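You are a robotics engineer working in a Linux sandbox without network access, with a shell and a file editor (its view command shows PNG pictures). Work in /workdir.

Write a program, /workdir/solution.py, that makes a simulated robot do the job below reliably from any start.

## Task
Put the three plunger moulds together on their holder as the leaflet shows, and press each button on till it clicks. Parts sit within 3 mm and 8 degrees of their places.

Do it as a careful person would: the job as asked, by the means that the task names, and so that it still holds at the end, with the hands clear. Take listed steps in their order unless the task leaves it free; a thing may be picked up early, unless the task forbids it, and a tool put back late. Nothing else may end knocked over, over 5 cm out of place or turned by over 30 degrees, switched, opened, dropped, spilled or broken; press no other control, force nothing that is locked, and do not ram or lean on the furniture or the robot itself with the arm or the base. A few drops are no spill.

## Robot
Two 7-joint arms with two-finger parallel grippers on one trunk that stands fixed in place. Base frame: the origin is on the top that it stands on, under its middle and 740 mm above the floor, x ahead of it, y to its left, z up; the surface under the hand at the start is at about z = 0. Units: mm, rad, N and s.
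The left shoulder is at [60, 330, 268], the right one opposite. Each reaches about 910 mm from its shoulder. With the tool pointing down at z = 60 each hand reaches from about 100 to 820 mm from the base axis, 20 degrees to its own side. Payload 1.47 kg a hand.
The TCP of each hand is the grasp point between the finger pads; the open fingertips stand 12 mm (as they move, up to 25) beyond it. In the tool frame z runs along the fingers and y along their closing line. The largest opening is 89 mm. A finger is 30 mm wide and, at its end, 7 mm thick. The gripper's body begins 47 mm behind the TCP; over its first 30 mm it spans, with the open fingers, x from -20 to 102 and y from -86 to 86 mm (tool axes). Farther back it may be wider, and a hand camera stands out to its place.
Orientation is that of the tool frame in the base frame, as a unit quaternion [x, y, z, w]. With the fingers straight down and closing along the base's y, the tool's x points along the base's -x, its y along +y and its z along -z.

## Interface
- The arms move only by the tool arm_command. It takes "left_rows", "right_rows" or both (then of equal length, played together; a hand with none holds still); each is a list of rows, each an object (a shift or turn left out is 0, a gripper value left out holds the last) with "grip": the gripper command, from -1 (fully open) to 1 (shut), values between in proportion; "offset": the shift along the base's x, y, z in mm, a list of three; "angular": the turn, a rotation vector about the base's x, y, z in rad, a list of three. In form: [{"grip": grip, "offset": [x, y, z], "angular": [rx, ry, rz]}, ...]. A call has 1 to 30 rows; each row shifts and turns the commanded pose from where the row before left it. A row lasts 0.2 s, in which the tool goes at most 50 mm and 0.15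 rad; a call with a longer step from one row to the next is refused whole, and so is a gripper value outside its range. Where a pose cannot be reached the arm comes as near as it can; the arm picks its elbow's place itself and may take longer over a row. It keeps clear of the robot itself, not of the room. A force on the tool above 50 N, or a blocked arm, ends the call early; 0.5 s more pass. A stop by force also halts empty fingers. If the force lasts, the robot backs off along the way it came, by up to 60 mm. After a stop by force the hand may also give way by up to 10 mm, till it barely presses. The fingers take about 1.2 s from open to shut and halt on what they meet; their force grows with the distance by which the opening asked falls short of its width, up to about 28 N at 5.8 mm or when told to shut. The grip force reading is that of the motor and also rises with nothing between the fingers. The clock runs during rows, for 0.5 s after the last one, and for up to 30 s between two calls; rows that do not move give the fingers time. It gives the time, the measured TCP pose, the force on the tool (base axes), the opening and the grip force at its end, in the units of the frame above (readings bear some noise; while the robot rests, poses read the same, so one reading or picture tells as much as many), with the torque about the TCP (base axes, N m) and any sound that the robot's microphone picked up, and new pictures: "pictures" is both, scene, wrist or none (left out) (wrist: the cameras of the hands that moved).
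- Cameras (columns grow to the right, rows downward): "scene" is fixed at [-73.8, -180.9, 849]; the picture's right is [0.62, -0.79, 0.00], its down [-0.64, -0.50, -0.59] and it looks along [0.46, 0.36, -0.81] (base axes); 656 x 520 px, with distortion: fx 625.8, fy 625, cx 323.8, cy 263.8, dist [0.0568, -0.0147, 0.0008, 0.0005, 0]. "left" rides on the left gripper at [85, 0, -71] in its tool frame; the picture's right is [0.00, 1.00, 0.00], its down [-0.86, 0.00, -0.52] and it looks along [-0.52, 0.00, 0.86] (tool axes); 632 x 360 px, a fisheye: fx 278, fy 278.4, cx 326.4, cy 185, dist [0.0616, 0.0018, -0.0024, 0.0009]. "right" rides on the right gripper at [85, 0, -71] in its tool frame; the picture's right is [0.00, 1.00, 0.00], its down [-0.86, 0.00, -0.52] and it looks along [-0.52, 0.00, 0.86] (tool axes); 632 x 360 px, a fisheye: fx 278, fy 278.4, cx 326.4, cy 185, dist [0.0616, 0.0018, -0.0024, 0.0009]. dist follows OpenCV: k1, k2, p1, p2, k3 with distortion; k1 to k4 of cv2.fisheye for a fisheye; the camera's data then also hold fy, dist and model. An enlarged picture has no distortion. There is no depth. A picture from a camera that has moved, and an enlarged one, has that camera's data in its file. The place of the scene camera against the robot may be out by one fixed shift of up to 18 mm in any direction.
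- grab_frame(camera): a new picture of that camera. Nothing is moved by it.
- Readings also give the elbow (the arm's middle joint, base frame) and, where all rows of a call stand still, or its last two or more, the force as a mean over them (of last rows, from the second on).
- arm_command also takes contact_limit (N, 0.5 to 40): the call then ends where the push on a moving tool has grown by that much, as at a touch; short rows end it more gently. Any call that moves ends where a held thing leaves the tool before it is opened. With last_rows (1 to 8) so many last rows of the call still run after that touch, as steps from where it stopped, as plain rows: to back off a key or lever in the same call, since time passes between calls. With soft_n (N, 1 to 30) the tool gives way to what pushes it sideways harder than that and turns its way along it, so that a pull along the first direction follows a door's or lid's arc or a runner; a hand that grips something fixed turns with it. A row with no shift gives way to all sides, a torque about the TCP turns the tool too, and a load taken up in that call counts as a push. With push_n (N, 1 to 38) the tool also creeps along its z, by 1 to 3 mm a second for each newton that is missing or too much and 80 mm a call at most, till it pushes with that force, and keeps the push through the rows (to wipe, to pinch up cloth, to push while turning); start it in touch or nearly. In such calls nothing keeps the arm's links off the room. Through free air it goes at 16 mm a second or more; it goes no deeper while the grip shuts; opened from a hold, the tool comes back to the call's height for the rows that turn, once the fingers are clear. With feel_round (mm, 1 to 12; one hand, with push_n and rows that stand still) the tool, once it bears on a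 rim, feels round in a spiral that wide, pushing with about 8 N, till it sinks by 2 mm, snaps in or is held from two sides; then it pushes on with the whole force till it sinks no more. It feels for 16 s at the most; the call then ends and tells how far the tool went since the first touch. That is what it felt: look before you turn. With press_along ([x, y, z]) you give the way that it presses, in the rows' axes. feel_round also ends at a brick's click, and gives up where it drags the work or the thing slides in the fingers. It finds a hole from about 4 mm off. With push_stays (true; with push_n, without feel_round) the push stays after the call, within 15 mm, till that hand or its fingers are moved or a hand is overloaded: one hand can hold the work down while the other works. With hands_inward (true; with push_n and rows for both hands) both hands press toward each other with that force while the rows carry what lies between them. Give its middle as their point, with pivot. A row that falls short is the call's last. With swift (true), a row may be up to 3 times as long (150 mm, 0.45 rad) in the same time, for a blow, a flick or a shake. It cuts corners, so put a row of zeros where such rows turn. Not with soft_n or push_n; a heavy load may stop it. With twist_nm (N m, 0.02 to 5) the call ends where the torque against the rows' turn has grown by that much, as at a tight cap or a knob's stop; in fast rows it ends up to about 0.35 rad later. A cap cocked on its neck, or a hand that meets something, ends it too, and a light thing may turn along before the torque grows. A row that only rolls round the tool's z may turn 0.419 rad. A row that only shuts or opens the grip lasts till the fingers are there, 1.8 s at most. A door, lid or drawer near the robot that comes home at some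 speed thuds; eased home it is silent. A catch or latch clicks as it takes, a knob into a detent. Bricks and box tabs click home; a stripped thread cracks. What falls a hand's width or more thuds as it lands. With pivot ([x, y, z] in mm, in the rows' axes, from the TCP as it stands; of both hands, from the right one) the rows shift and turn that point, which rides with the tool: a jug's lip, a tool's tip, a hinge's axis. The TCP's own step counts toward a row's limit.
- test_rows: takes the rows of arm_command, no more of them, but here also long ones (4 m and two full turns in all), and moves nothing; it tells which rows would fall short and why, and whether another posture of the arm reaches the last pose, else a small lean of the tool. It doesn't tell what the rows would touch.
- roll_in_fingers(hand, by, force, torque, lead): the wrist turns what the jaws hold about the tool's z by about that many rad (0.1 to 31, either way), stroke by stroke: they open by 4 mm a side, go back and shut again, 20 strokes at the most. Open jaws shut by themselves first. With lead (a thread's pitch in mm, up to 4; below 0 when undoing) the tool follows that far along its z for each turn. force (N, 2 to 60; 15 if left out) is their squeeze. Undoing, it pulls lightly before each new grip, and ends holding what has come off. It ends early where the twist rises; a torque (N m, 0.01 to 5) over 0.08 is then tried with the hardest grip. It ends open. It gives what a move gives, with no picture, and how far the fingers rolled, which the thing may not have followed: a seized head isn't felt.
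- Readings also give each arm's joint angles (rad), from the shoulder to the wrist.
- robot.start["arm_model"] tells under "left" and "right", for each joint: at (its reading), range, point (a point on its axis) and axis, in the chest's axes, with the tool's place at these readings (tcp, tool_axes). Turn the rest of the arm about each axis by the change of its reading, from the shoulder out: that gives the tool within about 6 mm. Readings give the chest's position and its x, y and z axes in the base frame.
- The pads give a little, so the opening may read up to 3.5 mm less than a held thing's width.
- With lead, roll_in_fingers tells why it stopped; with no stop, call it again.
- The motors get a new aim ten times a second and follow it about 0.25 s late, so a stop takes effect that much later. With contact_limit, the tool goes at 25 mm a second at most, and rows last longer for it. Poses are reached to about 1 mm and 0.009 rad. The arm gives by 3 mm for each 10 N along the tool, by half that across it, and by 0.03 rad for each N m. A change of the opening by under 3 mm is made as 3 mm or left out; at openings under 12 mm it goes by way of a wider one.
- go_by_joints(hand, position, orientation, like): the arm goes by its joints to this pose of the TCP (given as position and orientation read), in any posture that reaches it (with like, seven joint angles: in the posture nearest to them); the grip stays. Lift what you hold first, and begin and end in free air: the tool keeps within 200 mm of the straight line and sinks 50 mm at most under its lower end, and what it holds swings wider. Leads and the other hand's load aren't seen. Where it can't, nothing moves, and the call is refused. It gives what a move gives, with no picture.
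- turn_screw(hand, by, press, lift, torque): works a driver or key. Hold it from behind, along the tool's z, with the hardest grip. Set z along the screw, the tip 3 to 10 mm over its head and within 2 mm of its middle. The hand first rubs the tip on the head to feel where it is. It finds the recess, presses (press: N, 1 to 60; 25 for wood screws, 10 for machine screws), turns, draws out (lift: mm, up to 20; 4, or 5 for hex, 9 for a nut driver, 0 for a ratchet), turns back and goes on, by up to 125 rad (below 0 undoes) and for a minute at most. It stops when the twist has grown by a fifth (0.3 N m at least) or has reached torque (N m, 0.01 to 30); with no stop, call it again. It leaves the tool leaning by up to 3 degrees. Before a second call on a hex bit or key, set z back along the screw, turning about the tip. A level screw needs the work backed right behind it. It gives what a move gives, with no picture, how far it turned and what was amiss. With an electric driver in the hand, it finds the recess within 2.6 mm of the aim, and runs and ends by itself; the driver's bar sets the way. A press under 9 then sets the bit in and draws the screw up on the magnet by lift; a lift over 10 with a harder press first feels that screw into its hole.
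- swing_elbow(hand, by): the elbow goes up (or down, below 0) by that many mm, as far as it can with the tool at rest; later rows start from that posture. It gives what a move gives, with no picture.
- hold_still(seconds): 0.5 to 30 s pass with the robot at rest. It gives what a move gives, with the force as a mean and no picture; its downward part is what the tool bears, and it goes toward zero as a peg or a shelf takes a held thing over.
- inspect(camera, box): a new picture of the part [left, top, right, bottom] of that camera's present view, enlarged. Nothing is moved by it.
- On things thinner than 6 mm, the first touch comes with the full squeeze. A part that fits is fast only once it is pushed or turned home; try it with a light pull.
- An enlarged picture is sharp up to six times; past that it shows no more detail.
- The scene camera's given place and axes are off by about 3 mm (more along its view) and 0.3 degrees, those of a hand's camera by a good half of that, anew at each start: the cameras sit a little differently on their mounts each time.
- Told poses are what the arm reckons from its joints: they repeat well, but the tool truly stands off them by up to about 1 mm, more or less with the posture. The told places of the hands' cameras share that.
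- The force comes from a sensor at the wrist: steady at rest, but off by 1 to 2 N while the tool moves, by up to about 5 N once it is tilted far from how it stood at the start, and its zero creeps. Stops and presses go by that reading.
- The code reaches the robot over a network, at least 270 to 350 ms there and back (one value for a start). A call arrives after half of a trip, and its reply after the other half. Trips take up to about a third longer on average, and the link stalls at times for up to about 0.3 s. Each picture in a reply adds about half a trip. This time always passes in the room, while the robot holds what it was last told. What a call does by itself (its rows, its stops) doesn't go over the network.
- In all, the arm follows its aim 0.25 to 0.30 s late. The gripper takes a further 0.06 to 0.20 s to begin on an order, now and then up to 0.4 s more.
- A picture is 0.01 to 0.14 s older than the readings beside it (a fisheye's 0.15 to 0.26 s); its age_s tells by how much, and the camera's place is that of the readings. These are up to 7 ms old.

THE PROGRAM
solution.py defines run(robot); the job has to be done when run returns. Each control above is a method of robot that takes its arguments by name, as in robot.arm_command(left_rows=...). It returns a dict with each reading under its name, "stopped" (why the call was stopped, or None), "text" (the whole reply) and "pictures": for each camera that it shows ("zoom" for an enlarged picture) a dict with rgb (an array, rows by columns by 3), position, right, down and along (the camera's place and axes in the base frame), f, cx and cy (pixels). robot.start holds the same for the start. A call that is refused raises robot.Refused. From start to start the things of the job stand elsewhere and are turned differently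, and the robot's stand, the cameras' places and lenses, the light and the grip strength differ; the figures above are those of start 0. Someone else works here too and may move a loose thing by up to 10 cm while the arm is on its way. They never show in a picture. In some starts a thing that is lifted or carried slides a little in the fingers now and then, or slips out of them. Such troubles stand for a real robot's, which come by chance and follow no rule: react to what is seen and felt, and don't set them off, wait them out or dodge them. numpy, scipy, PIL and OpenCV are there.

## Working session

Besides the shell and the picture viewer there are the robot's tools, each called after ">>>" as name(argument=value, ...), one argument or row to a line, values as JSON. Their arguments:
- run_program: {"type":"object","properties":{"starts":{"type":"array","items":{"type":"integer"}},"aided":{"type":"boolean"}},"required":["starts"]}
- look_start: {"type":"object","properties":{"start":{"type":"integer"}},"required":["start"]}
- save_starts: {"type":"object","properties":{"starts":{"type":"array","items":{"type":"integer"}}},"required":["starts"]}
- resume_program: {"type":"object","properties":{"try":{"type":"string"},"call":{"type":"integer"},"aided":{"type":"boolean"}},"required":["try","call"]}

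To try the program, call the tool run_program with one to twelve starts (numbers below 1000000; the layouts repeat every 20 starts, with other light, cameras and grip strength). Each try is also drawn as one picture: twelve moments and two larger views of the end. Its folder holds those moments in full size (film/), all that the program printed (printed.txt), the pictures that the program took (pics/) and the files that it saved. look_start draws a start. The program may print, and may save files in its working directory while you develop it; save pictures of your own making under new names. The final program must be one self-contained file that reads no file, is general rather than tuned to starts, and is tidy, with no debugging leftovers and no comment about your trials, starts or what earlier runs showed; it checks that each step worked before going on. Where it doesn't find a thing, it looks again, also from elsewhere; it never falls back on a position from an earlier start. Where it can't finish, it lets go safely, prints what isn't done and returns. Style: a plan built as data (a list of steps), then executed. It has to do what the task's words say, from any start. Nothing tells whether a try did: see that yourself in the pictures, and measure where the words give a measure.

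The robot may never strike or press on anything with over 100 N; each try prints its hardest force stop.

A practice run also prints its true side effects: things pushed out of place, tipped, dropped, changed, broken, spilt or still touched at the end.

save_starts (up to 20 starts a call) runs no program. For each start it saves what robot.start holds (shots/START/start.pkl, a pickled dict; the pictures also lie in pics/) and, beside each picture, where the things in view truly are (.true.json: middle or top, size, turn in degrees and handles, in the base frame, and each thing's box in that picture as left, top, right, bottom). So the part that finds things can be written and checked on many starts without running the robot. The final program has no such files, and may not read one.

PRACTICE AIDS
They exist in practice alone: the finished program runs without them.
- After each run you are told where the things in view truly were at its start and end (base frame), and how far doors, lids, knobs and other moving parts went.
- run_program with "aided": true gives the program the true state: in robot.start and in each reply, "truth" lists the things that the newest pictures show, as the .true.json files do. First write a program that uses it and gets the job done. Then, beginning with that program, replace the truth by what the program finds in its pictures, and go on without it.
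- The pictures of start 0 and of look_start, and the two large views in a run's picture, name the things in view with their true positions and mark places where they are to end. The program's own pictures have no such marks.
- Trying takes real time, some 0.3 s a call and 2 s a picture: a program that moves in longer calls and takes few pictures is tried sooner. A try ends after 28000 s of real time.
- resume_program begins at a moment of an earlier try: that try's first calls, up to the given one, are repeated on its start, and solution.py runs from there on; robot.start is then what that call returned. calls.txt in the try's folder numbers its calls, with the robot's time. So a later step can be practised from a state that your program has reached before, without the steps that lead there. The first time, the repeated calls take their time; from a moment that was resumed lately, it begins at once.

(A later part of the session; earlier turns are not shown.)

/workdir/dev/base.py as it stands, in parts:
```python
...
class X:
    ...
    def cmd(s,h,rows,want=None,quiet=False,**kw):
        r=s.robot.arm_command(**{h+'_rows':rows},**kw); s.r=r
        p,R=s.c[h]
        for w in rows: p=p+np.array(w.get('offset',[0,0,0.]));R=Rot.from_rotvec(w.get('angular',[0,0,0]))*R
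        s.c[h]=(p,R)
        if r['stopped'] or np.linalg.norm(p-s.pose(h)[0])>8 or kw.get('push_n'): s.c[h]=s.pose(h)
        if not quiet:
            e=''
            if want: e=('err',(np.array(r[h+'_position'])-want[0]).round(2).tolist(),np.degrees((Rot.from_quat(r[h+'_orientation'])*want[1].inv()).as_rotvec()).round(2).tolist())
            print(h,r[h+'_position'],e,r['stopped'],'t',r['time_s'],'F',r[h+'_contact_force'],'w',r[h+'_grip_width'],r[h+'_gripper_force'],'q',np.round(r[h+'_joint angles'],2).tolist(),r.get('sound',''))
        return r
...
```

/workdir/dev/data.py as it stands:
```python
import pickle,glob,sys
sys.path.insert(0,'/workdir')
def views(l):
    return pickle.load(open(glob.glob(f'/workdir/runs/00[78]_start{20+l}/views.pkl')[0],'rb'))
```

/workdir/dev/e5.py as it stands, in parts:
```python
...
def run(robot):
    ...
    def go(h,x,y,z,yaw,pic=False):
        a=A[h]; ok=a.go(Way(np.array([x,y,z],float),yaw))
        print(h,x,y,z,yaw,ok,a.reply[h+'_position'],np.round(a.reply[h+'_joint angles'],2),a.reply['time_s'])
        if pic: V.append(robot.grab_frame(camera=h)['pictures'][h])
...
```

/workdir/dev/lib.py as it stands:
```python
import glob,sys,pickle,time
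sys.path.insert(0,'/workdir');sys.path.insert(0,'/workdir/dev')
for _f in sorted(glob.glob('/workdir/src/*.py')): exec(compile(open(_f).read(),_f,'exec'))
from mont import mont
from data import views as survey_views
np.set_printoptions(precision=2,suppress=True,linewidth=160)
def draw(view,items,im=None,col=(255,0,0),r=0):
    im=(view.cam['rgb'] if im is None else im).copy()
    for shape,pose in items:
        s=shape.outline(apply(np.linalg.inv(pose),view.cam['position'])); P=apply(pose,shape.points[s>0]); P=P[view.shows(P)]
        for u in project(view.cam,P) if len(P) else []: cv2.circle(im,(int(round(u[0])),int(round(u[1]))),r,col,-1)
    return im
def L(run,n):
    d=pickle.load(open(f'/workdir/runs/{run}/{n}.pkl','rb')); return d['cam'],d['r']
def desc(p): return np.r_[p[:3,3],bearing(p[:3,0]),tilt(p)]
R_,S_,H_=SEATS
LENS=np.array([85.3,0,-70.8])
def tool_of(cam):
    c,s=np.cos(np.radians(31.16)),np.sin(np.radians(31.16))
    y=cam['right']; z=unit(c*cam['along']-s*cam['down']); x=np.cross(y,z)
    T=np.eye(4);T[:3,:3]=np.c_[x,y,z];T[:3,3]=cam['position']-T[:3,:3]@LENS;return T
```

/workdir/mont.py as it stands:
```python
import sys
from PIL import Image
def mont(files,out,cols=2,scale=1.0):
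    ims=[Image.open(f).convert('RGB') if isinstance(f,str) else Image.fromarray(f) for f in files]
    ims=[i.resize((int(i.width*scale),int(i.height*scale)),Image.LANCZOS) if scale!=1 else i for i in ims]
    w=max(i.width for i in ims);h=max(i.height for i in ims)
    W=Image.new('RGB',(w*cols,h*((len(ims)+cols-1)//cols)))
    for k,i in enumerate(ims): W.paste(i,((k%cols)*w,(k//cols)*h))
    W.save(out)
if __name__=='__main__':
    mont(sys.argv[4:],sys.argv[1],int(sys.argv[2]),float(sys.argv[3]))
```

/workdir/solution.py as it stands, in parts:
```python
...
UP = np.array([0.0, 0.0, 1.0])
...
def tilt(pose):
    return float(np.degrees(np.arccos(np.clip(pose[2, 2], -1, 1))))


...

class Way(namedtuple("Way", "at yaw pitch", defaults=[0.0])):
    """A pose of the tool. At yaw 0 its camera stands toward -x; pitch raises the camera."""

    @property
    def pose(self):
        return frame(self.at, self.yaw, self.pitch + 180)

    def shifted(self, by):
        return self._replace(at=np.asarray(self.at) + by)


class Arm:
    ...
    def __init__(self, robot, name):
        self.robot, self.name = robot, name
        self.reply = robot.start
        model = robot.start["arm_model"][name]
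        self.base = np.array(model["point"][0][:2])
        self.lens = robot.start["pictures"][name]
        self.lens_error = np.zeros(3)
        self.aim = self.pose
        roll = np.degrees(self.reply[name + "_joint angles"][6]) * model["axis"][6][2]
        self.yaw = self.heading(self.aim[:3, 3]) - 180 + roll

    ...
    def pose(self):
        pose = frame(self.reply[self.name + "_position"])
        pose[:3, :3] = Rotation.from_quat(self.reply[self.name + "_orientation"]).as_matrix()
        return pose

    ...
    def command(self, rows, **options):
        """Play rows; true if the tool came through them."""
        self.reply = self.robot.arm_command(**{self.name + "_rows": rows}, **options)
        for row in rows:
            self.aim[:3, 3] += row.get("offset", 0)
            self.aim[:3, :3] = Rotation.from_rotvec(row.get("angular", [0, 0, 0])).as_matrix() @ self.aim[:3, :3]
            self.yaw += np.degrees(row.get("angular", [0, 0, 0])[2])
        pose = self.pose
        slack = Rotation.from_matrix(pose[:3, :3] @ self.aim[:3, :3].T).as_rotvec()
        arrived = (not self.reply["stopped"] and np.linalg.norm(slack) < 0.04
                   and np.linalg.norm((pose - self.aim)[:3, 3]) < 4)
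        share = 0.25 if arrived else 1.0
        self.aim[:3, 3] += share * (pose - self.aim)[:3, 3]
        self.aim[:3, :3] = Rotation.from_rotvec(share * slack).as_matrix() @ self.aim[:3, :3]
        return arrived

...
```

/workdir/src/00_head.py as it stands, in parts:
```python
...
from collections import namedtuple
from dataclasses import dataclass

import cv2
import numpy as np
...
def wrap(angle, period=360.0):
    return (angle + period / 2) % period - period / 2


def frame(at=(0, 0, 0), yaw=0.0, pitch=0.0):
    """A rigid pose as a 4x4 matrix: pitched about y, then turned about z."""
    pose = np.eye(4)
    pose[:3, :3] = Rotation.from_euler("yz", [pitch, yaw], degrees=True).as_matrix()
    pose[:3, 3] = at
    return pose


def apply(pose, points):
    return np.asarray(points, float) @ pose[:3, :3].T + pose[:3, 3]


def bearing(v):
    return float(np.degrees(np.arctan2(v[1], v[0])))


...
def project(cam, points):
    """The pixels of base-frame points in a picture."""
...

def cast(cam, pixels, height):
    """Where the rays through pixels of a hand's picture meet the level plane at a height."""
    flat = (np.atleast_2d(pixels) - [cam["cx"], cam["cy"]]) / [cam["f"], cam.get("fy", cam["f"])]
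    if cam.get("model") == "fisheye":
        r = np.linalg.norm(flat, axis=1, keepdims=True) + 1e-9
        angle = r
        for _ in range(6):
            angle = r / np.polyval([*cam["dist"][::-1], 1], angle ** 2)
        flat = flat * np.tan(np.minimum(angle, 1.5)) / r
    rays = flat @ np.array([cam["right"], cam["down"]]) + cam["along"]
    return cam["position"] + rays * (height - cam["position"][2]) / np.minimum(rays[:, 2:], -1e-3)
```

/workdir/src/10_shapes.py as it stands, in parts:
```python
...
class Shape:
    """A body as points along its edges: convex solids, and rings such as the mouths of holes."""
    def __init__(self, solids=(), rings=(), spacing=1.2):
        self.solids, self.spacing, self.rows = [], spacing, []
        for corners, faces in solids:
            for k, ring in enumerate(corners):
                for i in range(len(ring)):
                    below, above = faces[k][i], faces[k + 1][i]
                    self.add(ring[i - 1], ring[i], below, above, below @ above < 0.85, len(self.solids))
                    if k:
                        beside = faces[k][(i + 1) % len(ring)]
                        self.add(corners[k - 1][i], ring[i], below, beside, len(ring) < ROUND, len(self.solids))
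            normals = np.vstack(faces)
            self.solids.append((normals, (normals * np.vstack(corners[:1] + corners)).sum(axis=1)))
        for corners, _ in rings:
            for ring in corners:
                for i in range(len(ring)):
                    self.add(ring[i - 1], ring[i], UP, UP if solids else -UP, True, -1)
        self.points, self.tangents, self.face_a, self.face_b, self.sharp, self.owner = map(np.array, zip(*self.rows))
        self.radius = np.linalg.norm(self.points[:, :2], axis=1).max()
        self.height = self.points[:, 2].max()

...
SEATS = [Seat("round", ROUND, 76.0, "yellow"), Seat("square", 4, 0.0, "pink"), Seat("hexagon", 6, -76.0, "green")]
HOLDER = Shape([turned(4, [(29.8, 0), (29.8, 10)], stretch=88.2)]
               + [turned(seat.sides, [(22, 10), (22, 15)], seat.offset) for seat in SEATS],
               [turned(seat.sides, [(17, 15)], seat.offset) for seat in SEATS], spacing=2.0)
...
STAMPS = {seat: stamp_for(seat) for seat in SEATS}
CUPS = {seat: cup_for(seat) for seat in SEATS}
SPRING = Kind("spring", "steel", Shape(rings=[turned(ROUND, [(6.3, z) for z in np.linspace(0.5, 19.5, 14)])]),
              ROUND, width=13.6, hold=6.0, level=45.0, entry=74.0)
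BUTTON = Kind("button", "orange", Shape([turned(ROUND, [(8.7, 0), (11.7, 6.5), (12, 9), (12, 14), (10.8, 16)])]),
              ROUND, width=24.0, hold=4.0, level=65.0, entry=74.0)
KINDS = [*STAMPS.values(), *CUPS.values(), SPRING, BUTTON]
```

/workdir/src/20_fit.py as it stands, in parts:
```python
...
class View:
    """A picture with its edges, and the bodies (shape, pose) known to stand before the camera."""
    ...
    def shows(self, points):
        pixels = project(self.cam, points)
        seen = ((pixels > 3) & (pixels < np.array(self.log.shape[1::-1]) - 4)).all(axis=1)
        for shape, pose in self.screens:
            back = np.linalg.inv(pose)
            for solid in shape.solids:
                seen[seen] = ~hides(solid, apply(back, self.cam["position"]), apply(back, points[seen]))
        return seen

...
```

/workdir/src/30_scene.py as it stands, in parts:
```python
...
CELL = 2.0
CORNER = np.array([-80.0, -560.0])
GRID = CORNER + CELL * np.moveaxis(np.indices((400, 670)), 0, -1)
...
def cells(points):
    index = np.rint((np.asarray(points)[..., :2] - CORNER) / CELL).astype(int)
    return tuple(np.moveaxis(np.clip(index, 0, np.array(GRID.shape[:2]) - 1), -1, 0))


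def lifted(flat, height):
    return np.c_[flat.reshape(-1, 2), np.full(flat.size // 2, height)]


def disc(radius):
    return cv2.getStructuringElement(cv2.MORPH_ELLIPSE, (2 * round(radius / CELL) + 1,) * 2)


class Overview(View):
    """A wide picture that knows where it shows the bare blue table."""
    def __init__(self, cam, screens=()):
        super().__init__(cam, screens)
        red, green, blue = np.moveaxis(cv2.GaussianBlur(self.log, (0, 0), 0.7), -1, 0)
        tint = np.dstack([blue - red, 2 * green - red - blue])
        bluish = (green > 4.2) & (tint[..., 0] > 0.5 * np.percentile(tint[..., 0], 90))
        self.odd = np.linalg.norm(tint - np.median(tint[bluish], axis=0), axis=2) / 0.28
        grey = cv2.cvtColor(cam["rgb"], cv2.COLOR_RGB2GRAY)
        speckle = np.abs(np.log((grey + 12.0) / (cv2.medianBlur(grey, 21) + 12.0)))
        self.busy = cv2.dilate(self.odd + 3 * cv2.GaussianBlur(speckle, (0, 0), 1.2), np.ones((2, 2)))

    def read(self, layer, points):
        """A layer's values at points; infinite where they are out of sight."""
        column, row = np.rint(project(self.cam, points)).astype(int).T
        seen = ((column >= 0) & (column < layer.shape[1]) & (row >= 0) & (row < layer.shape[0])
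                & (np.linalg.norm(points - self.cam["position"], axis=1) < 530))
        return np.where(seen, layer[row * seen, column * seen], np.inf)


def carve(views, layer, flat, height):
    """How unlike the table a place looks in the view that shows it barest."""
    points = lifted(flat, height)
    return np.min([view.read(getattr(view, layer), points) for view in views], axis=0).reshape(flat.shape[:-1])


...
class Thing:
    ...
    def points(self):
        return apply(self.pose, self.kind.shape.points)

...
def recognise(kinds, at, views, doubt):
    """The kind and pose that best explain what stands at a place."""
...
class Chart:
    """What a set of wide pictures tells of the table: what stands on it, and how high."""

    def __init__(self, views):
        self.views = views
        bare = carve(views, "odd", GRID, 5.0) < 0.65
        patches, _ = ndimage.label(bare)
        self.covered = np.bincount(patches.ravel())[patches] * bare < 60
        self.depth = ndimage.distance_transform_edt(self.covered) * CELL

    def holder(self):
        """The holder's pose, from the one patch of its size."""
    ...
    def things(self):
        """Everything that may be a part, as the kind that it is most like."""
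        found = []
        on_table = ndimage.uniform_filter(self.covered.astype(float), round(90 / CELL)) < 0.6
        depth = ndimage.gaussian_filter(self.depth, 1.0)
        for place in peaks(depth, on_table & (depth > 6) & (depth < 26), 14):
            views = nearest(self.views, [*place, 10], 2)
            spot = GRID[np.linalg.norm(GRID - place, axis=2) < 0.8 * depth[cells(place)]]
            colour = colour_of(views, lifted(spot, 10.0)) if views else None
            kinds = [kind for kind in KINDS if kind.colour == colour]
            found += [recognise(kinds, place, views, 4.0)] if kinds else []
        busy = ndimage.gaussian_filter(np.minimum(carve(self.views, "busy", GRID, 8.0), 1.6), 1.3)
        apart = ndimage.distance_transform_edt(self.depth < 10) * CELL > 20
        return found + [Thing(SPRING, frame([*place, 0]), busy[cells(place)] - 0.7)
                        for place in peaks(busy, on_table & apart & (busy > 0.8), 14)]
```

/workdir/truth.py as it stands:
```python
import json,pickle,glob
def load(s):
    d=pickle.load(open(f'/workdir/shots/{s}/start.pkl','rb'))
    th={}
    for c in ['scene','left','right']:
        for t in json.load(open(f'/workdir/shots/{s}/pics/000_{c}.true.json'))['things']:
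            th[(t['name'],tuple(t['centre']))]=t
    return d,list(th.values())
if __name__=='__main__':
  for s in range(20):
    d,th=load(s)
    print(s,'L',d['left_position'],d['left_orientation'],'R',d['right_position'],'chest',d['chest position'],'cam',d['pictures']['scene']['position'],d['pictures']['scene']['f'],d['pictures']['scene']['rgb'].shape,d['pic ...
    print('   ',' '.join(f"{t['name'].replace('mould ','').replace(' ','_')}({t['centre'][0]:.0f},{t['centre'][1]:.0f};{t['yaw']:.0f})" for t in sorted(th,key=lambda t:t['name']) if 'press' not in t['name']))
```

```bash
cd /workdir && python - <<'E'
s=open('src/00_head.py').read()
i=s.index('def cast(')
s=s[:i].rstrip()+'\n\n\n'
s=s.replace('from dataclasses import dataclass\n','from dataclasses import dataclass\nfrom functools import lru_cache\n')
open('src/00_head.py','w').write(s)
s=open('src/30_scene.py').read()
s=s.replace('''HUES =''','''COLUMNS = [((60, 330), 52), ((60, -330), 52), ((8, 0), 52)]     # the robot's own: (middle, radius)
HUES =''')
s=s.replace('''def carve(''','''def within(middle, radius):
    return np.linalg.norm(GRID - np.asarray(middle)[:2], axis=2) < radius


def carve(''')
s=s.replace('GRID[np.linalg.norm(GRID - place, axis=2) < 0.8 * depth[cells(place)]]','GRID[within(place, 0.8 * depth[cells(place)])]')
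s=s.replace('''round(90 / CELL)) < 0.6
''','''round(90 / CELL)) < 0.6
        on_table &= (GRID[..., 0] > 0) & ~np.any([within(middle, radius + 8) for middle, radius in COLUMNS], axis=0)
''')
s+='''
    def heights(self, holder, things):
        """How high everything but the given things may stand, cell by cell."""
        other = self.covered.copy()
        for thing in things:
            other &= ~within(thing.middle, thing.kind.shape.radius + 10)
        local = np.abs(apply(np.linalg.inv(holder), lifted(GRID, 0))[:, :2]).reshape(GRID.shape) - HOLDER.points[:, :2].max(axis=0)
        other &= local.max(axis=2) > 14
        heights, limit = HOLDER.height * (local.max(axis=2) < 0), np.clip(2 * self.depth, 95, 270)
        for height in np.arange(10.0, 271.0, 10.0):
            heights[other] = height
            other &= limit > height
            other[other] = carve(self.views, "odd", GRID[other], height) > 0.65
        for middle, radius in COLUMNS:
            heights[within(middle, radius)] = 400
        return heights.astype(np.float32)


class Relief:
    """The heights of all that the hand must keep off, widened by various margins."""
    MARGINS = (18, 12, 8, 4)

    def __init__(self, ground, things):
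        heights = ground.copy()
        for thing in things:
            np.maximum.at(heights, cells(thing.points), thing.points[:, 2])
        self.wide = {margin: cv2.dilate(heights, disc(margin)) for margin in self.MARGINS}

    def depth(self, points, margin):
        """How far the points would have to rise to be clear."""
        return float((self.wide[margin][cells(points)] - points[:, 2]).max())

    def room(self, points):
        return next((margin for margin in self.MARGINS if self.depth(points, margin) < -1), 0)


'''
open('src/30_scene.py','w').write(s)
E
cat > src/40_arm.py <<'E'
# ---------------------------------------------------------------- the arms

FULL_OPEN = 88.8
ROWS_PER_CALL = 30
OPEN_FINGERS = Shape([box((-14.6, 14.6), (45 * side, 53.4 * side), (-26.2, 11.5)) for side in (1, -1)])


def fingertip(opening):
    """How far the fingertips stand beyond the TCP."""
    return np.sqrt(55 ** 2 - (opening / 2 - 9) ** 2) - 29.9


def finger_boxes(opening):
    tip, inner = fingertip(opening), opening / 2
    return [((-15, 15), (side * inner, side * (inner + thick)), (tip - back, tip - front))
            for side in (1, -1) for thick, front, back in ((8, 0, 8), (12, 8, 34), (24, 34, 48), (42, 48, 72))]


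@lru_cache(maxsize=None)
def fingers(opening):
    """The fingers as a screen before the camera, taken a little large."""
    return Shape([box(*((min(span) - 1, max(span) + 1) for span in spans)) for spans in finger_boxes(opening)], spacing=50)


@lru_cache(maxsize=None)
def hand_points(opening):
    """Points throughout the fingers, the body, the camera and the wrist, in the tool frame."""
    boxes = finger_boxes(opening) + [((-20, 102), (-40, 40), (-77, -47)), ((-50, 50), (-50, 50), (-120, -77))]
    return np.vstack([np.stack(np.meshgrid(*(np.linspace(*span, 2 + int(np.ptp(span) / 8)) for span in spans)), -1)
                      .reshape(-1, 3) for spans in boxes])


class Way(namedtuple("Way", "at yaw pitch", defaults=[0.0])):
    """A pose of the tool. At yaw 0 its camera stands toward -x; pitch raises the camera."""

    @classmethod
    def of(cls, pose, near):
        """The way closest to a pose, its yaw within half a turn of near."""
        yaw = near + wrap(bearing(pose[:3, 1]) - 90 - near)
        along = frame(yaw=-yaw)[:3, :3] @ pose[:3, 2]
        return cls(pose[:3, 3].copy(), yaw, np.degrees(np.arctan2(-along[0], -along[2])))

    @property
    def pose(self):
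        return frame(self.at, self.yaw, self.pitch + 180)

    def shifted(self, by):
        return self._replace(at=np.asarray(self.at) + by)

    def at_height(self, height):
        return self._replace(at=np.array([*self.at[:2], height]))

    def toward(self, other, share):
        return Way(*(np.add(a, share * np.subtract(b, a)) for a, b in zip(self, other)))

    def steps_to(self, other, step, turn_step):
        turn = np.hypot(other.yaw - self.yaw, other.pitch - self.pitch)
        count = int(max(np.linalg.norm(np.subtract(other.at, self.at)) / step, turn / turn_step)) + 1
        return [self.toward(other, (i + 1) / count) for i in range(count)]


class Arm:
    """One arm with its gripper and camera. It keeps track of the pose that it was told."""

    def __init__(self, robot, name):
        self.robot, self.name, self.reply = robot, name, robot.start
        model = robot.start["arm_model"][name]
        self.base = np.array(model["point"][0][:2])
        self.aim = self.pose
        self.first_cam, self.first_pose, self.lens_error = robot.start["pictures"][name], self.pose, np.zeros(3)
        self.yaw = self.easy_yaw(self.aim[:3, 3]) + np.degrees(self.reading("joint angles")[6]) * model["axis"][6][2]

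    def reading(self, what):
        return self.reply[self.name + "_" + what]

    @property
    def pose(self):
        pose = frame(self.reading("position"))
        pose[:3, :3] = Rotation.from_quat(self.reading("orientation")).as_matrix()
        return pose

    @property
    def way(self):
        return Way.of(self.aim, self.yaw)

    def easy_yaw(self, at):
        """The yaw at which the wrist stands in the middle of its range."""
        return bearing(np.asarray(at)[:2] - self.base) - 180

    def strain(self, way):
        """A rough cost of a way, which grows toward the ends of the arm's range."""
        wrist = apply(way.pose, [0, 0, -280])
        out = np.linalg.norm(wrist[:2] - self.base)
        return (abs(way.yaw - self.easy_yaw(wrist)) / 140) ** 6 + max(0, 215 - out, out - 690) / 8

    def rows(self, ways, step, turn_step):
        rows, pose, last = [], self.aim, self.way
        for way in ways:
            for between in last.steps_to(way, step, turn_step):
                ahead = between.pose
                turn = Rotation.from_matrix(ahead[:3, :3] @ pose[:3, :3].T).as_rotvec()
                rows.append({"offset": (ahead - pose)[:3, 3].tolist(), "angular": turn.tolist()})
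                pose = ahead
            last = way
        return rows

    def can_go(self, ways, opening):
        rows = self.rows(ways, 500, 100)
        rows[0]["grip"] = 1 - 2 * opening / FULL_OPEN
        try:
            return "would fall short" not in self.robot.test_rows(**{self.name + "_rows": rows})["text"]
        except self.robot.Refused:
            return False

    def command(self, rows, **options):
        """Play rows; true if the tool came through them."""
        self.reply = self.robot.arm_command(**{self.name + "_rows": rows}, **options)
        for row in rows:
            self.aim[:3, 3] += row.get("offset", 0)
            self.aim[:3, :3] = Rotation.from_rotvec(row.get("angular", [0, 0, 0])).as_matrix() @ self.aim[:3, :3]
        pose = self.pose
        slack = Rotation.from_matrix(pose[:3, :3] @ self.aim[:3, :3].T).magnitude()
        arrived = not self.reply["stopped"] and slack < 0.04 and np.linalg.norm((pose - self.aim)[:3, 3]) < 4
        if not arrived:
            self.aim = pose
        self.yaw = self.easy_yaw(pose[:3, 3]) - np.degrees(self.reading("joint angles")[6])
        return arrived

    def go(self, *ways, step=45.0, opening=None, **options):
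        rows = self.rows(ways, step, 8.0)
        if opening is not None:
            rows[0]["grip"] = 1 - 2 * opening / FULL_OPEN
        return all(self.command(rows[i:i + ROWS_PER_CALL], **options) for i in range(0, len(rows), ROWS_PER_CALL))

    def set_jaws(self, opening):
        self.command([{"grip": 1 - 2 * opening / FULL_OPEN}])

    def holds(self, kind):
        return abs(self.reading("grip_width") - kind.width) < 2.5 and self.reading("gripper_force") > 10

    def picture(self):
        return self.corrected(self.robot.grab_frame(camera=self.name)["pictures"][self.name])

    def close_up(self, points):
        """An enlarged picture of what lies about some points."""
        pixels = project(self.first_cam, apply(self.first_pose @ np.linalg.inv(self.pose), points))
        limit = np.array(self.first_cam["rgb"].shape[1::-1])
        side = np.clip(np.ptp(pixels, axis=0).max() + 36, 110, limit.min())
        corner = np.clip((pixels.min(axis=0) + pixels.max(axis=0) - side) / 2, 0, limit - side)
        reply = self.robot.inspect(camera=self.name, box=[int(v) for v in (*corner, *(corner + side))])
        return self.corrected(reply["pictures"]["zoom"])

    def corrected(self, cam):
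        return {**cam, "position": np.asarray(cam["position"]) - self.pose[:3, :3] @ self.lens_error}

    def screen(self):
        return fingers(round(self.reading("grip_width"))), self.pose

    def calibrate(self, view):
        """Learn how the camera sits on its mount from where it shows the open fingers."""
        pose, score = fit(OPEN_FINGERS, self.pose, [view], [2, 2, 3, 0, 0, 0], self.pose)
        if score > 0.4:
            self.lens_error += (np.linalg.inv(self.pose) @ pose)[:3, 3]


E
cd dev && cat > t8.py <<'E'
from lib import *
import truth
d=truth.load(0)[0]
class Rb: start=d
for h in ('left','right'):
    print(d['arm_model'][h]['axis'][6],d['arm_model'][h]['range'])
for l in range(20):
    d=truth.load(l)[0];Rb.start=d
    o=[]
    for h in ('left','right'):
        a=Arm(Rb,h);v=View(d['pictures'][h]);p,s=fit(OPEN_FINGERS,a.pose,[v],[2,2,3,0,0,0],a.pose);o+=[round(s,2),(np.linalg.inv(a.pose)@p)[:3,3]]
    print(l,*o)
CV=pickle.load(open('/workdir/pics/cal_views.pkl','rb'));ims=[]
for l in (0,8,11,15):
    ch=Chart([Overview(c) for c in CV[l]]);h=ch.holder();th=[t for t in ch.things() if t.score>.36];t0=time.time()
    g=ch.heights(h,th);r=Relief(g,th);print(time.time()-t0)
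    ims.append(cv2.applyColorMap(np.clip(r.wide[4]*1.5,0,255).astype(np.uint8),cv2.COLORMAP_TURBO)[...,::-1].copy())
mont(ims,'/workdir/pics/a.png',2,1.3)
E
timeout 500 python t8.py
```

```text
[-0.0006, -0.0004, 1.0] [[-3.05433, 3.05433], [-2.02458, 2.05949], [-3.05433, 3.05433], [-0.05236, 3.15905], [-3.05433, 3.05433], [-1.65806, 3.10669], [-3.05433, 3.05433]]
[0.0017, 0.0003, -1.0] [[-3.05433, 3.05433], [-2.02458, 2.05949], [-3.05433, 3.05433], [-0.05236, 3.15905], [-3.05433, 3.05433], [-1.65806, 3.10669], [-3.05433, 3.05433]]
0 0.5 [ 1.46 -1.05 -2.38] 0.48 [-0.46 -0.96 -0.97]
1 0.44 [-1.14  0.92  2.28] 0.46 [-2.22  0.01 -2.75]
2 0.49 [-1.55  1.22 -1.03] 0.46 [ 0.17 -1.87 -0.13]
3 0.48 [-1.23 -2.89 -0.56] 0.47 [ 0.61 -1.54  1.11]
4 0.45 [-0.36 -0.23  0.37] 0.45 [-2.87  0.91 -0.67]
5 0.47 [-0.75 -0.83 -0.19] 0.44 [-0.24 -0.6   0.85]
6 0.47 [ 0.02  0.77 -1.18] 0.46 [-1.48  0.66 -0.53]
7 0.48 [ 1.96  0.89 -0.37] 0.47 [ 0.86 -0.09 -1.3 ]
8 0.49 [1.38 0.18 1.01] 0.45 [ 1.27  0.25 -1.85]
9 0.51 [ 0.62  0.99 -2.08] 0.45 [-0.06  0.44 -2.2 ]
10 0.46 [-0.32  1.42 -0.37] 0.48 [ 2.08 -1.03 -1.93]
11 0.49 [-1.5  -0.12  1.45] 0.42 [-3.67 -1.05  2.75]
12 0.45 [-2.34  0.22  3.16] 0.45 [ 0.83 -1.06 -3.6 ]
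13 0.5 [-2.11  1.02  0.6 ] 0.45 [ 0.45  2.   -0.82]
14 0.49 [-1.9   1.11  3.72] 0.48 [-0.65  1.65  0.61]
15 0.47 [-1.54 -1.64  2.31] 0.44 [-1.53 -0.35  0.73]
16 0.47 [-2.69 -0.17 -1.93] 0.46 [-2.96  0.37  1.3 ]
17 0.47 [ 0.93 -1.03 -1.53] 0.45 [-1.33 -0.71 -1.15]
18 0.46 [-1.62 -0.32  1.23] 0.44 [-1.8  -2.22  3.09]
19 0.51 [ 0.7  -1.68 -2.67] 0.47 [-0.03 -1.47 -1.11]
0.8988361358642578
0.6237404346466064
1.0392725467681885
1.1011850833892822
```

View /workdir/pics/a.png

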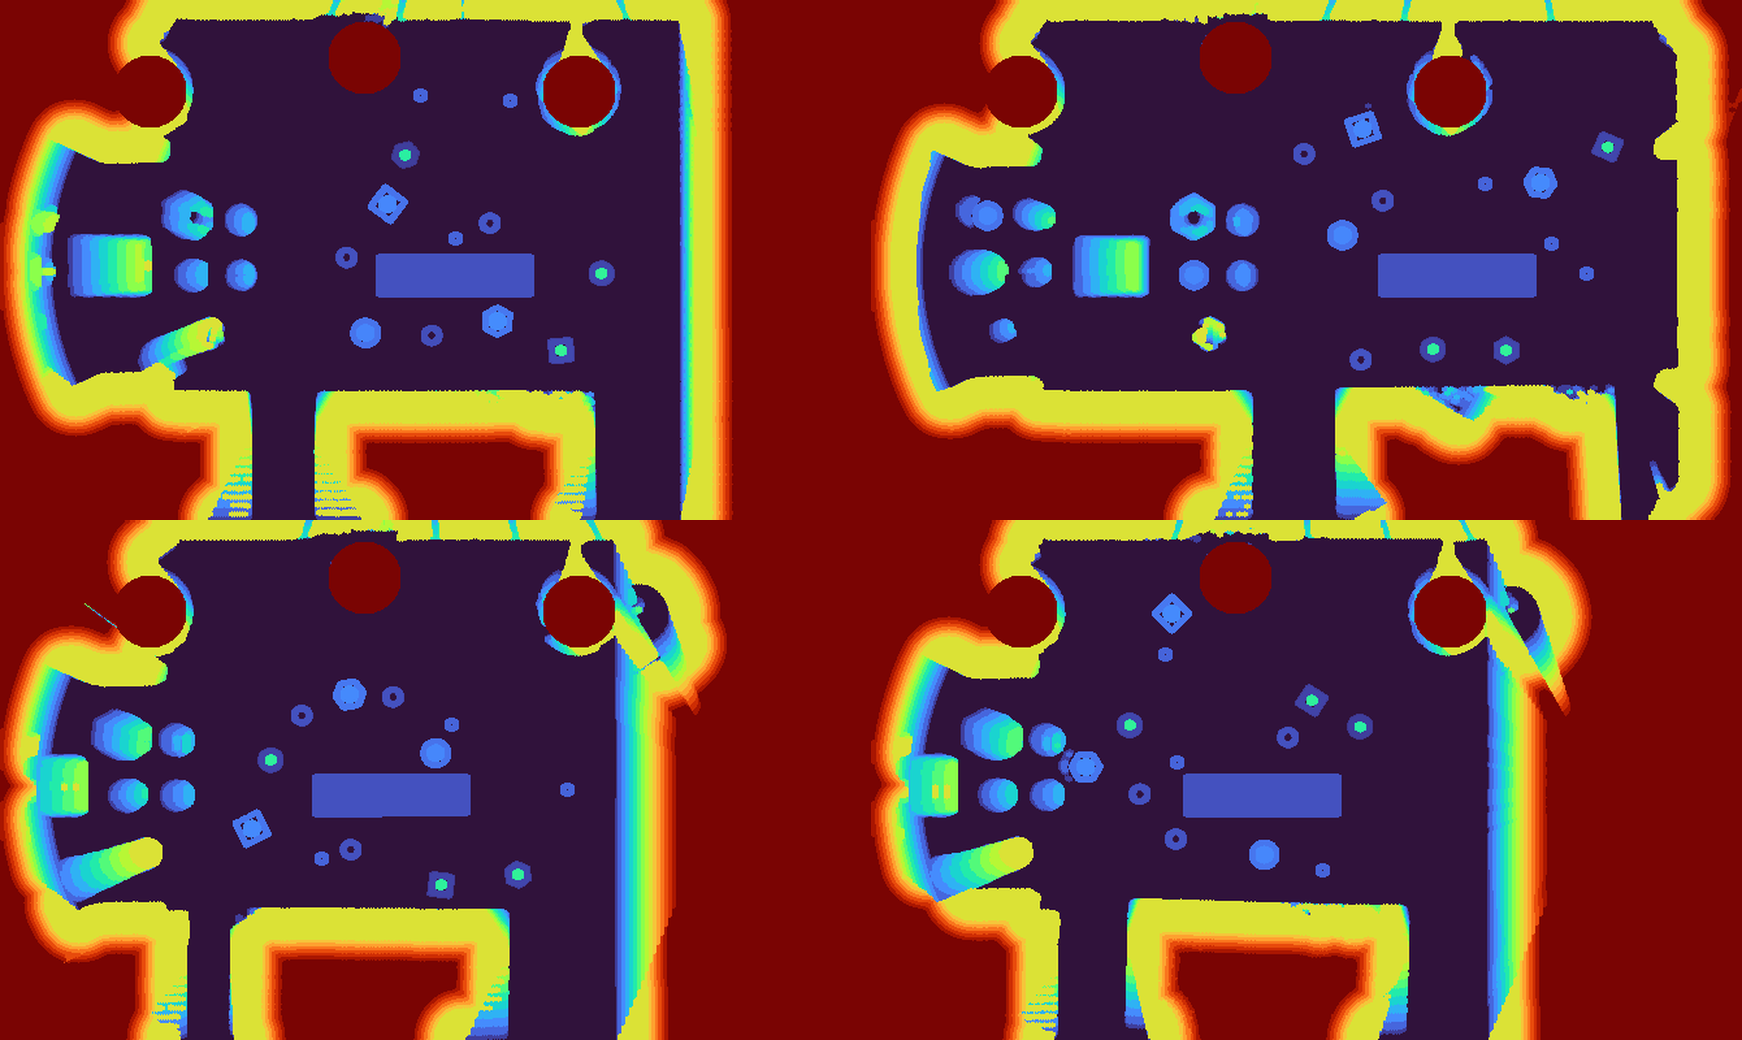

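```bash
cd /workdir && python - <<'E'
s=open('src/10_shapes.py').read()
s=s.replace('''        self.solids, self.spacing, self.rows = [], spacing, []
''','''        self.solids, self.spacing, self.rows = [], spacing, []
        self.corners = [np.vstack(corners) for corners, _ in solids]
''')
open('src/10_shapes.py','w').write(s)
s=open('src/30_scene.py').read()
s=s.replace('''        grey = cv2.cvtColor(cam["rgb"], cv2.COLOR_RGB2GRAY)
''','''        for shape, pose in self.screens:
            for corners in shape.corners:
                cv2.fillConvexPoly(self.odd, cv2.convexHull(project(cam, apply(pose, corners)).astype(np.int32)), 9.0)
        grey = cv2.cvtColor(cam["rgb"], cv2.COLOR_RGB2GRAY)
''')
i=s.index('    def heights(');j=s.index('class Relief')
s=s[:i]+'''    def heights(self, holder, things):
        """How high all but the given things may stand. What is broad, like a leaflet, slopes back."""
        local = np.abs(apply(np.linalg.inv(holder), lifted(GRID, 0))) - HOLDER.points.max(axis=0)
        beyond = local[:, :2].max(axis=1).reshape(GRID.shape[:2])
        other = self.covered & (beyond > 14)
        for thing in things:
            other &= ~within(thing.middle, thing.kind.shape.radius + 10)
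        broad = ndimage.distance_transform_edt(self.depth < 50) * CELL < 72
        behind = GRID[..., 0] - np.maximum.accumulate(np.where(self.covered, CORNER[0], GRID[..., 0]), axis=0)
        limit = np.where(broad, 15 + 2 * behind, 95)
        heights = np.zeros(other.shape, np.float32)
        for height in np.arange(10.0, 271.0, 10.0):
            heights[other] = height
            other &= limit > height
            other[other] = carve(self.views, "odd", GRID[other], height) > 0.65
        heights = np.maximum(cv2.morphologyEx(heights, cv2.MORPH_CLOSE, disc(14)), HOLDER.height * (beyond < 0))
        for middle, radius in COLUMNS:
            heights[within(middle, radius)] = 400
        return heights


'''+s[j:]
open('src/30_scene.py','w').write(s)
s=open('src/40_arm.py').read()
s=s.replace('''        self.yaw = self.easy_yaw(self.aim[:3, 3]) + np.degrees(self.reading("joint angles")[6]) * model["axis"][6][2]
''','''        self.roll_sense = np.sign(model["axis"][6][2])
        self.calibrate()
''').replace('''        return Way.of(self.aim, self.yaw)
''','''        roll = self.roll_sense * np.degrees(self.reading("joint angles")[6])
        return Way.of(self.aim, self.easy_yaw(self.aim[:3, 3]) + roll)
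''').replace('''        self.yaw = self.easy_yaw(pose[:3, 3]) - np.degrees(self.reading("joint angles")[6])
''','').replace('''    def calibrate(self, view):''','''    def calibrate(self):''').replace('[view], [2, 2, 3','[View(self.first_cam)], [2, 2, 3').replace('score > 0.4','score > 0.35').replace('self.lens_error += ','self.lens_error = ')
open('src/40_arm.py','w').write(s)
E
cat > src/50_job.py <<'E'
# ---------------------------------------------------------------- the job

PARKED = {"left": Way(np.array([330.0, 570, 300]), -140), "right": Way(np.array([330.0, -430, 330]), -200)}
LOOKOUTS = {"right": [(370, -130, -90), (290, 50, -90), (370, 50, -270), (290, -130, -270), (370, -290, -270)],
            "left": [(370, 480, -90), (290, 260, -90), (370, 260, -270), (290, 480, -270)]}
SPARE = 16.0        # opening beyond a part's width
ATTEMPTS = 6


class Setback(Exception):
    """Something did not go as meant; the step can be begun anew."""


def grip_on(thing, yaw, pitch):
    """The way that has an upright thing between the pads."""
    way, tip = Way(np.zeros(3), yaw, pitch), fingertip(thing.kind.width)
    pad = apply(way.pose, [-15 * np.clip(pitch / 45, -1, 1), 0, tip])
    lowest = apply(way.pose, [[-15, 0, tip], [15, 0, tip]])[:, 2].min()
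    return way.shifted(thing.pose[:3, 3] + [-pad[0], -pad[1], thing.kind.hold - lowest])


def way_onto(goal, held, period, yaw):
    """The way nearest to a yaw that sets a held thing on its goal."""
    off = yaw - Way.of(goal @ np.linalg.inv(held), yaw).yaw
    turn = off - wrap(off, period) if period else off
    way = Way.of(goal @ frame(yaw=turn) @ np.linalg.inv(held), yaw)
    return way.shifted(goal[:3, 3] - (way.pose @ held)[:3, 3])


class Job:
    def __init__(self, robot):
        self.arms = {name: Arm(robot, name) for name in ("left", "right")}
        self.arm = None
        self.holder = self.ground = None
        self.loose, self.placed = [], {}
        self.surveys = 0

    # moving about

    def engage(self, name):
        """Make one arm the working one, with the other out of its way."""
        if self.arm is not self.arms[name]:
            other = self.arms["left" if name == "right" else "right"]
            way = PARKED[other.name]
            other.go(other.way.at_height(max(other.way.at[2], 230)), way, opening=40)
            self.arm = self.arms[name]
        return self.arm

    def relief(self, without=None):
        return Relief(self.ground, [thing for thing in [*self.loose, *self.placed.values()] if thing is not without])

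    def route(self, start, end, points, relief):
        """Ways from start to end, high enough for the given points of the tool frame."""
        level = [start, *start.steps_to(end, 8, 5)]
        height = max(way.at[2] + relief.depth(apply(way.pose, points), 12) + 10 for way in level)
        height = min(max(height, start.at[2], end.at[2]), 330)
        return [start.at_height(height), end.at_height(height), end]

    # looking

    def survey(self):
        views, shift = [], (0, 30, -20)[self.surveys % 3]
        self.surveys += 1
        for name, lookouts in LOOKOUTS.items():
            arm = self.engage(name)
            arm.go(arm.way.at_height(max(arm.way.at[2], 200)), opening=FULL_OPEN)
            for x, y, yaw in lookouts:
                arm.go(Way(np.array([x + shift, y + shift, 230.0]), yaw))
                views.append(Overview(arm.picture(), [arm.screen()]))
        chart = Chart(views)
        self.holder = chart.holder() if self.holder is None else self.holder
        if self.holder is None:
            raise Setback("the holder is not to be seen")
        self.loose = [thing for thing in chart.things() if thing.score > 0.3 or thing.kind is SPRING]
        self.ground = chart.heights(self.holder, self.loose)

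    def view_of(self, points, *screens):
        return View(self.arm.close_up(points), [self.arm.screen(), *((s.kind.shape, s.pose) for s in screens)])

    def sight_holder(self, seat, *screens):
        """Place the holder afresh, as the working hand's camera shows it from where it is."""
        around = apply(self.holder, [[seat.offset + x, y, 10] for x in (-70, 70) for y in (-50, 50)])
        view = self.view_of(around, *screens, *self.placed.values())
        pose, score = fit(HOLDER, self.holder, [view], [1, 1, 1, 0, 0, 0.3], self.holder @ frame([seat.offset, 0, 0]))
        return pose if score > 0.25 else self.holder

    # planning a grasp

    def grasps(self, arm, thing, goal):
        """Pairs of ways to take a thing and to set it on its goal, the most promising first."""
        kind, relief, found = thing.kind, self.relief(without=thing), []
        hand = hand_points(kind.width + SPARE)

        def cost(way):
            room = relief.room(apply(way.pose, hand))
            return arm.strain(way) + (12 / room - 0.6 if room else np.inf)

        easy = arm.easy_yaw(thing.middle)
        yaws = bearing(thing.pose[:3, 0]) + 90 + np.arange(0, 360, kind.period if kind.by_flats else 15)
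        for pitch in (0, 25, 45):
            for yaw in easy + wrap(yaws - easy):
                take = grip_on(thing, yaw, pitch)
                price = cost(take) + pitch / 15
                if price < 15:
                    held = np.linalg.inv(take.pose) @ thing.pose
                    gives = [way_onto(goal, held, kind.period, arm.easy_yaw(goal[:3, 3]) + off) for off in range(-135, 136, 30)]
                    extra, give = min(((cost(way) + abs(way.yaw - yaw) / 200, way) for way in gives), key=lambda one: one[0])
                    found.append((price + extra, take, give))
        return [(take, give) for price, take, give in sorted(found, key=lambda one: one[0]) if price < 15]

    def choose_grasp(self, thing, goal):
        for name in ("left", "right"):
            for take, give in self.grasps(self.arms[name], thing, goal)[:12]:
                arm, hand = self.engage(name), hand_points(thing.kind.width + SPARE)
                ways = self.route(arm.way, take, hand, self.relief()) + self.route(take, give.shifted(70 * UP), hand, self.relief())
                if arm.can_go([*ways, give], thing.kind.width + SPARE):
                    return take, give
        raise Setback(f"there is no clear way to take the {thing.kind.name}")

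    # picking and placing

    def find(self, kind):
        alike = [thing for thing in self.loose if thing.kind.colour == kind.colour]
        if not alike:
            raise Setback(f"no {kind.name} is to be seen")
        return max(alike, key=lambda thing: (thing.kind is kind, thing.score))

    def examine(self, thing, doubt):
        kinds = [kind for kind in KINDS if kind.colour == thing.kind.colour]
        seen = recognise(kinds, thing.middle, [self.view_of(thing.points)], doubt)
        if seen.score < 0.35:
            raise Setback(f"the {thing.kind.name} is not where it was")
        thing.kind, thing.pose = seen.kind, seen.pose

    def pick(self, thing, take):
        arm, kind = self.arm, thing.kind
        opening = kind.width + SPARE
        hover = take.shifted(UP * (kind.shape.height - kind.hold + 25))
        if not arm.go(*self.route(arm.way, hover, hand_points(opening), self.relief()), opening=opening):
            raise Setback("the way there was blocked")
        self.examine(thing, 4.0)
        if thing.kind is not kind:
            return False
        off = wrap(bearing(thing.pose[:3, 0]) + 90 - take.yaw, kind.period) if kind.by_flats else 0
        take = grip_on(thing, take.yaw + off, take.pitch)
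        arm.go(take.at_height(hover.at[2]))
        if not arm.go(take, step=5, contact_limit=8):
            raise Setback(f"the fingers met something beside the {kind.name}")
        pose, score = fit(kind.shape, thing.pose, [self.view_of(thing.points)], [2, 2, 1, 0, 0, 3 * bool(kind.period)])
        if score < 0.3 or np.linalg.norm((pose - thing.pose)[:2, 3]) > 4:
            raise Setback(f"the {kind.name} has moved")
        self.held = np.linalg.inv(arm.pose) @ pose
        arm.set_jaws(0)
        if not arm.holds(kind):
            raise Setback(f"the fingers missed the {kind.name}")
        self.loose.remove(thing)
        return True

    def sight_held(self, kind):
        arm = self.arm
        thing = Thing(kind, arm.pose @ self.held)
        axes = frame(apply(thing.pose, UP * (kind.hold + 10)), arm.way.yaw)
        thing.pose, thing.score = fit(kind.shape, thing.pose, [self.view_of(thing.points)],
                                      [2, 0.7, 2.5, 0, 3, 3 * bool(kind.period)], axes, rounds=14)
        self.held = np.linalg.inv(arm.pose) @ thing.pose
        return thing

    def place(self, kind, seat, give):
        arm = self.arm
        lift = UP * (kind.entry - kind.level + 8)
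        load = np.vstack([hand_points(kind.width), apply(self.held, kind.shape.points)])
        if not arm.go(*self.route(arm.way, give.shifted(lift), load, self.relief())) or not arm.holds(kind):
            raise Setback(f"the {kind.name} slipped out")
        thing = self.sight_held(kind)
        goal = self.sight_holder(seat, thing) @ frame([seat.offset, 0, kind.level])
        give = way_onto(goal, self.held, kind.period, arm.way.yaw)
        arm.go(give.shifted(lift))
        if kind is BUTTON:
            arm.go(give, step=4, contact_limit=8)
            for _ in range(8):
                arm.go(arm.way.shifted(-1.5 * UP), step=4)
                arm.picture()
                if "click" in arm.reply["text"] or arm.reply["stopped"]:
                    break
        elif not arm.go(give.shifted(0.5 * UP), step=4, contact_limit=8):
            raise Setback(f"the {kind.name} caught on the way in")
        arm.set_jaws(kind.width + 12)
        arm.go(arm.way.shifted(UP * (100 - kind.level - kind.hold)))
        thing = Thing(kind, give.pose @ self.held)
        others = [other for other in self.placed.values()]
        thing.pose, thing.score = fit(kind.shape, thing.pose, [self.view_of(thing.points, *others)],
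                                      [1.5, 1.5, 3, 2, 2, 3 * bool(kind.period)], rounds=14)
        self.placed[kind, seat] = thing

    def assemble(self, kind, seat):
        for _ in range(ATTEMPTS):
            try:
                thing = self.find(kind)
                take, give = self.choose_grasp(thing, self.holder @ frame([seat.offset, 0, kind.level]))
                if self.pick(thing, take):
                    self.place(kind, seat, give)
                    return True
            except Setback as setback:
                print(f"{kind.name}: {setback}")
                self.arm.set_jaws(kind.width + SPARE)
                self.arm.go(self.arm.way.at_height(200))
                self.survey()
        return False


def run(robot):
    job = Job(robot)
    job.survey()
    for kinds in (STAMPS, CUPS, dict.fromkeys(SEATS, SPRING), dict.fromkeys(SEATS, BUTTON)):
        for seat in SEATS:
            if not job.assemble(kinds[seat], seat):
                return
    job.arm.go(job.arm.way.at_height(250))
E
cat > dev/spy.py <<'E'


# ---- development instrumentation (not part of the final program)
import pickle, sys, time, traceback, os
np.set_printoptions(precision=1, suppress=True, linewidth=200)
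_LOG = open('log.txt', 'w'); _ST = {'truth': [], 'n': 0, 'depth': 0, 'r': None}
def LOG(*a):
    print(*a, file=_LOG, flush=True)
def _desc(p): return np.r_[p[:3, 3], bearing(p[:3, 0]), tilt(p)]
def _caller():
    f = sys._getframe(2); out = []
    while f and len(out) < 3:
        if not f.f_code.co_name.startswith(('_', '<')) and f.f_code.co_name not in ('go', 'command'): out.append(f.f_code.co_name)
        f = f.f_back
    return '<'.join(out)
class _Spy:
    def __init__(s, robot): s._r = robot; s.start = robot.start; s.Refused = robot.Refused; s.calls = 0
    def __getattr__(s, name):
        def _call(**k):
            r = getattr(s._r, name)(**k); s.calls += 1
            if r.get('truth'): _ST['truth'] = r['truth']
            if name == 'test_rows': LOG('#%d' % s.calls, 'test', 'ok' if 'would fall short' not in r['text'] else r['text'][:260].replace('\n', ' '))
            elif 'time_s' in r and name not in ('inspect', 'grab_frame'):
                h = 'left' if 'left_rows' in k or k.get('hand') == 'left' else 'right'
                extra = {a: b for a, b in r.items() if 'sound' in a or 'heard' in a}
                snd = [l for l in r['text'].split('\n') if any(w in l for w in ('click', 'thud', 'sound', 'short', 'crack'))]
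                LOG('#%d' % s.calls, 't%.0f' % r['time_s'], _caller(), h[0], np.array(r[h + '_position']), 'F', np.array(r[h + '_contact_force']), 'w', r[h + '_grip_width'], r[h + '_gripper_force'], r['stopped'] or '', extra or '', ' '.join(snd)[:200])
            return r
        return _call
_fit0 = fit
def fit(shape, pose, views, spread, axes=None, **k):
    p, s = _fit0(shape, pose, views, spread, axes, **k)
    if not isinstance(views[0], Overview) and shape is not OPEN_FINGERS:
        name = next((kd.name for kd in KINDS if kd.shape is shape), 'holder'); mid = apply(p, UP * shape.height / 2); msg = ''
        if name != 'holder':
            T = [t for t in _ST['truth'] if name.split()[-1] in t['name']]
            if T:
                t = min(T, key=lambda t: np.linalg.norm(t['centre'] - mid)); msg = 'err %s yaw %.1f %s' % (mid - t['centre'], wrap(bearing(p[:3, 0]) - t['yaw'], 30), t['name'])
        v = views[0]
        if not hasattr(v, '_id'):
            _ST['n'] += 1; v._id = _ST['n']
            pickle.dump(dict(name=name, guess=pose, pose=p, spread=spread, axes=axes, who=_caller(), truth=_ST['truth'], cam={**v.cam, 'rgb': cv2.imencode('.jpg', v.cam['rgb'], [1, 97])[1]},
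                             screens=[(next((kd.name for kd in KINDS if kd.shape is sh), None) or round(2 * (abs(sh.corners[0][:, 1]).min() + 1)), q) for sh, q in v.screens]), open('fit%03d.pkl' % v._id, 'wb'))
        LOG('   fit%03d' % v._id, _caller().split('<')[0], name, _desc(p), 'moved', _desc(p)[:4] - _desc(pose)[:4], 's%.2f' % s, msg)
    return p, s
fit.__doc__ = _fit0.__doc__
_Chart0 = Chart.__init__
def _chart(s, views):
    _ST['depth'] += 1
    pickle.dump([({**v.cam, 'rgb': cv2.imencode('.jpg', v.cam['rgb'], [1, 98])[1]}, v.screens[0][1]) for v in views], open('survey%d.pkl' % _ST['depth'], 'wb'))
    _Chart0(s, views)
Chart.__init__ = _chart
_survey0 = Job.survey
def _survey(s, *a, **k):
    _survey0(s, *a, **k); LOG('SURVEY', _desc(s.holder), ' '.join('%s(%d,%d;%d)%.2f' % (t.kind.name, *t.middle[:2], tilt(t.pose), t.score) for t in s.loose))
Job.survey = _survey
_choose0 = Job.choose_grasp
def _choose(s, thing, *a, **k):
    LOG('==', thing.kind.name, thing.middle); r = _choose0(s, thing, *a, **k); LOG('   grasp', s.arm.name, *['(yaw %.0f pitch %.0f)' % w[1:] for w in r if isinstance(w, Way)]); return r
Job.choose_grasp = _choose
def print(*a, **k):
    import builtins
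    builtins.print(*a, **k)
    if 'file' not in k: builtins.print('PRINT', *a, file=_LOG, flush=True)
_run0 = run
def run(robot):
    try: _run0(_Spy(robot))
    except Exception: LOG(traceback.format_exc()); raise
E
cat > build.sh <<'E'
#!/bin/sh
cd /workdir
if [ "$1" = final ]; then cat src/*.py > solution.py; else cat src/*.py dev/spy.py $1 > solution.py; fi
python -c "import ast;ast.parse(open('solution.py').read())" && wc -l solution.py
E
chmod +x build.sh && ./build.sh
```

```text
900 solution.py
```

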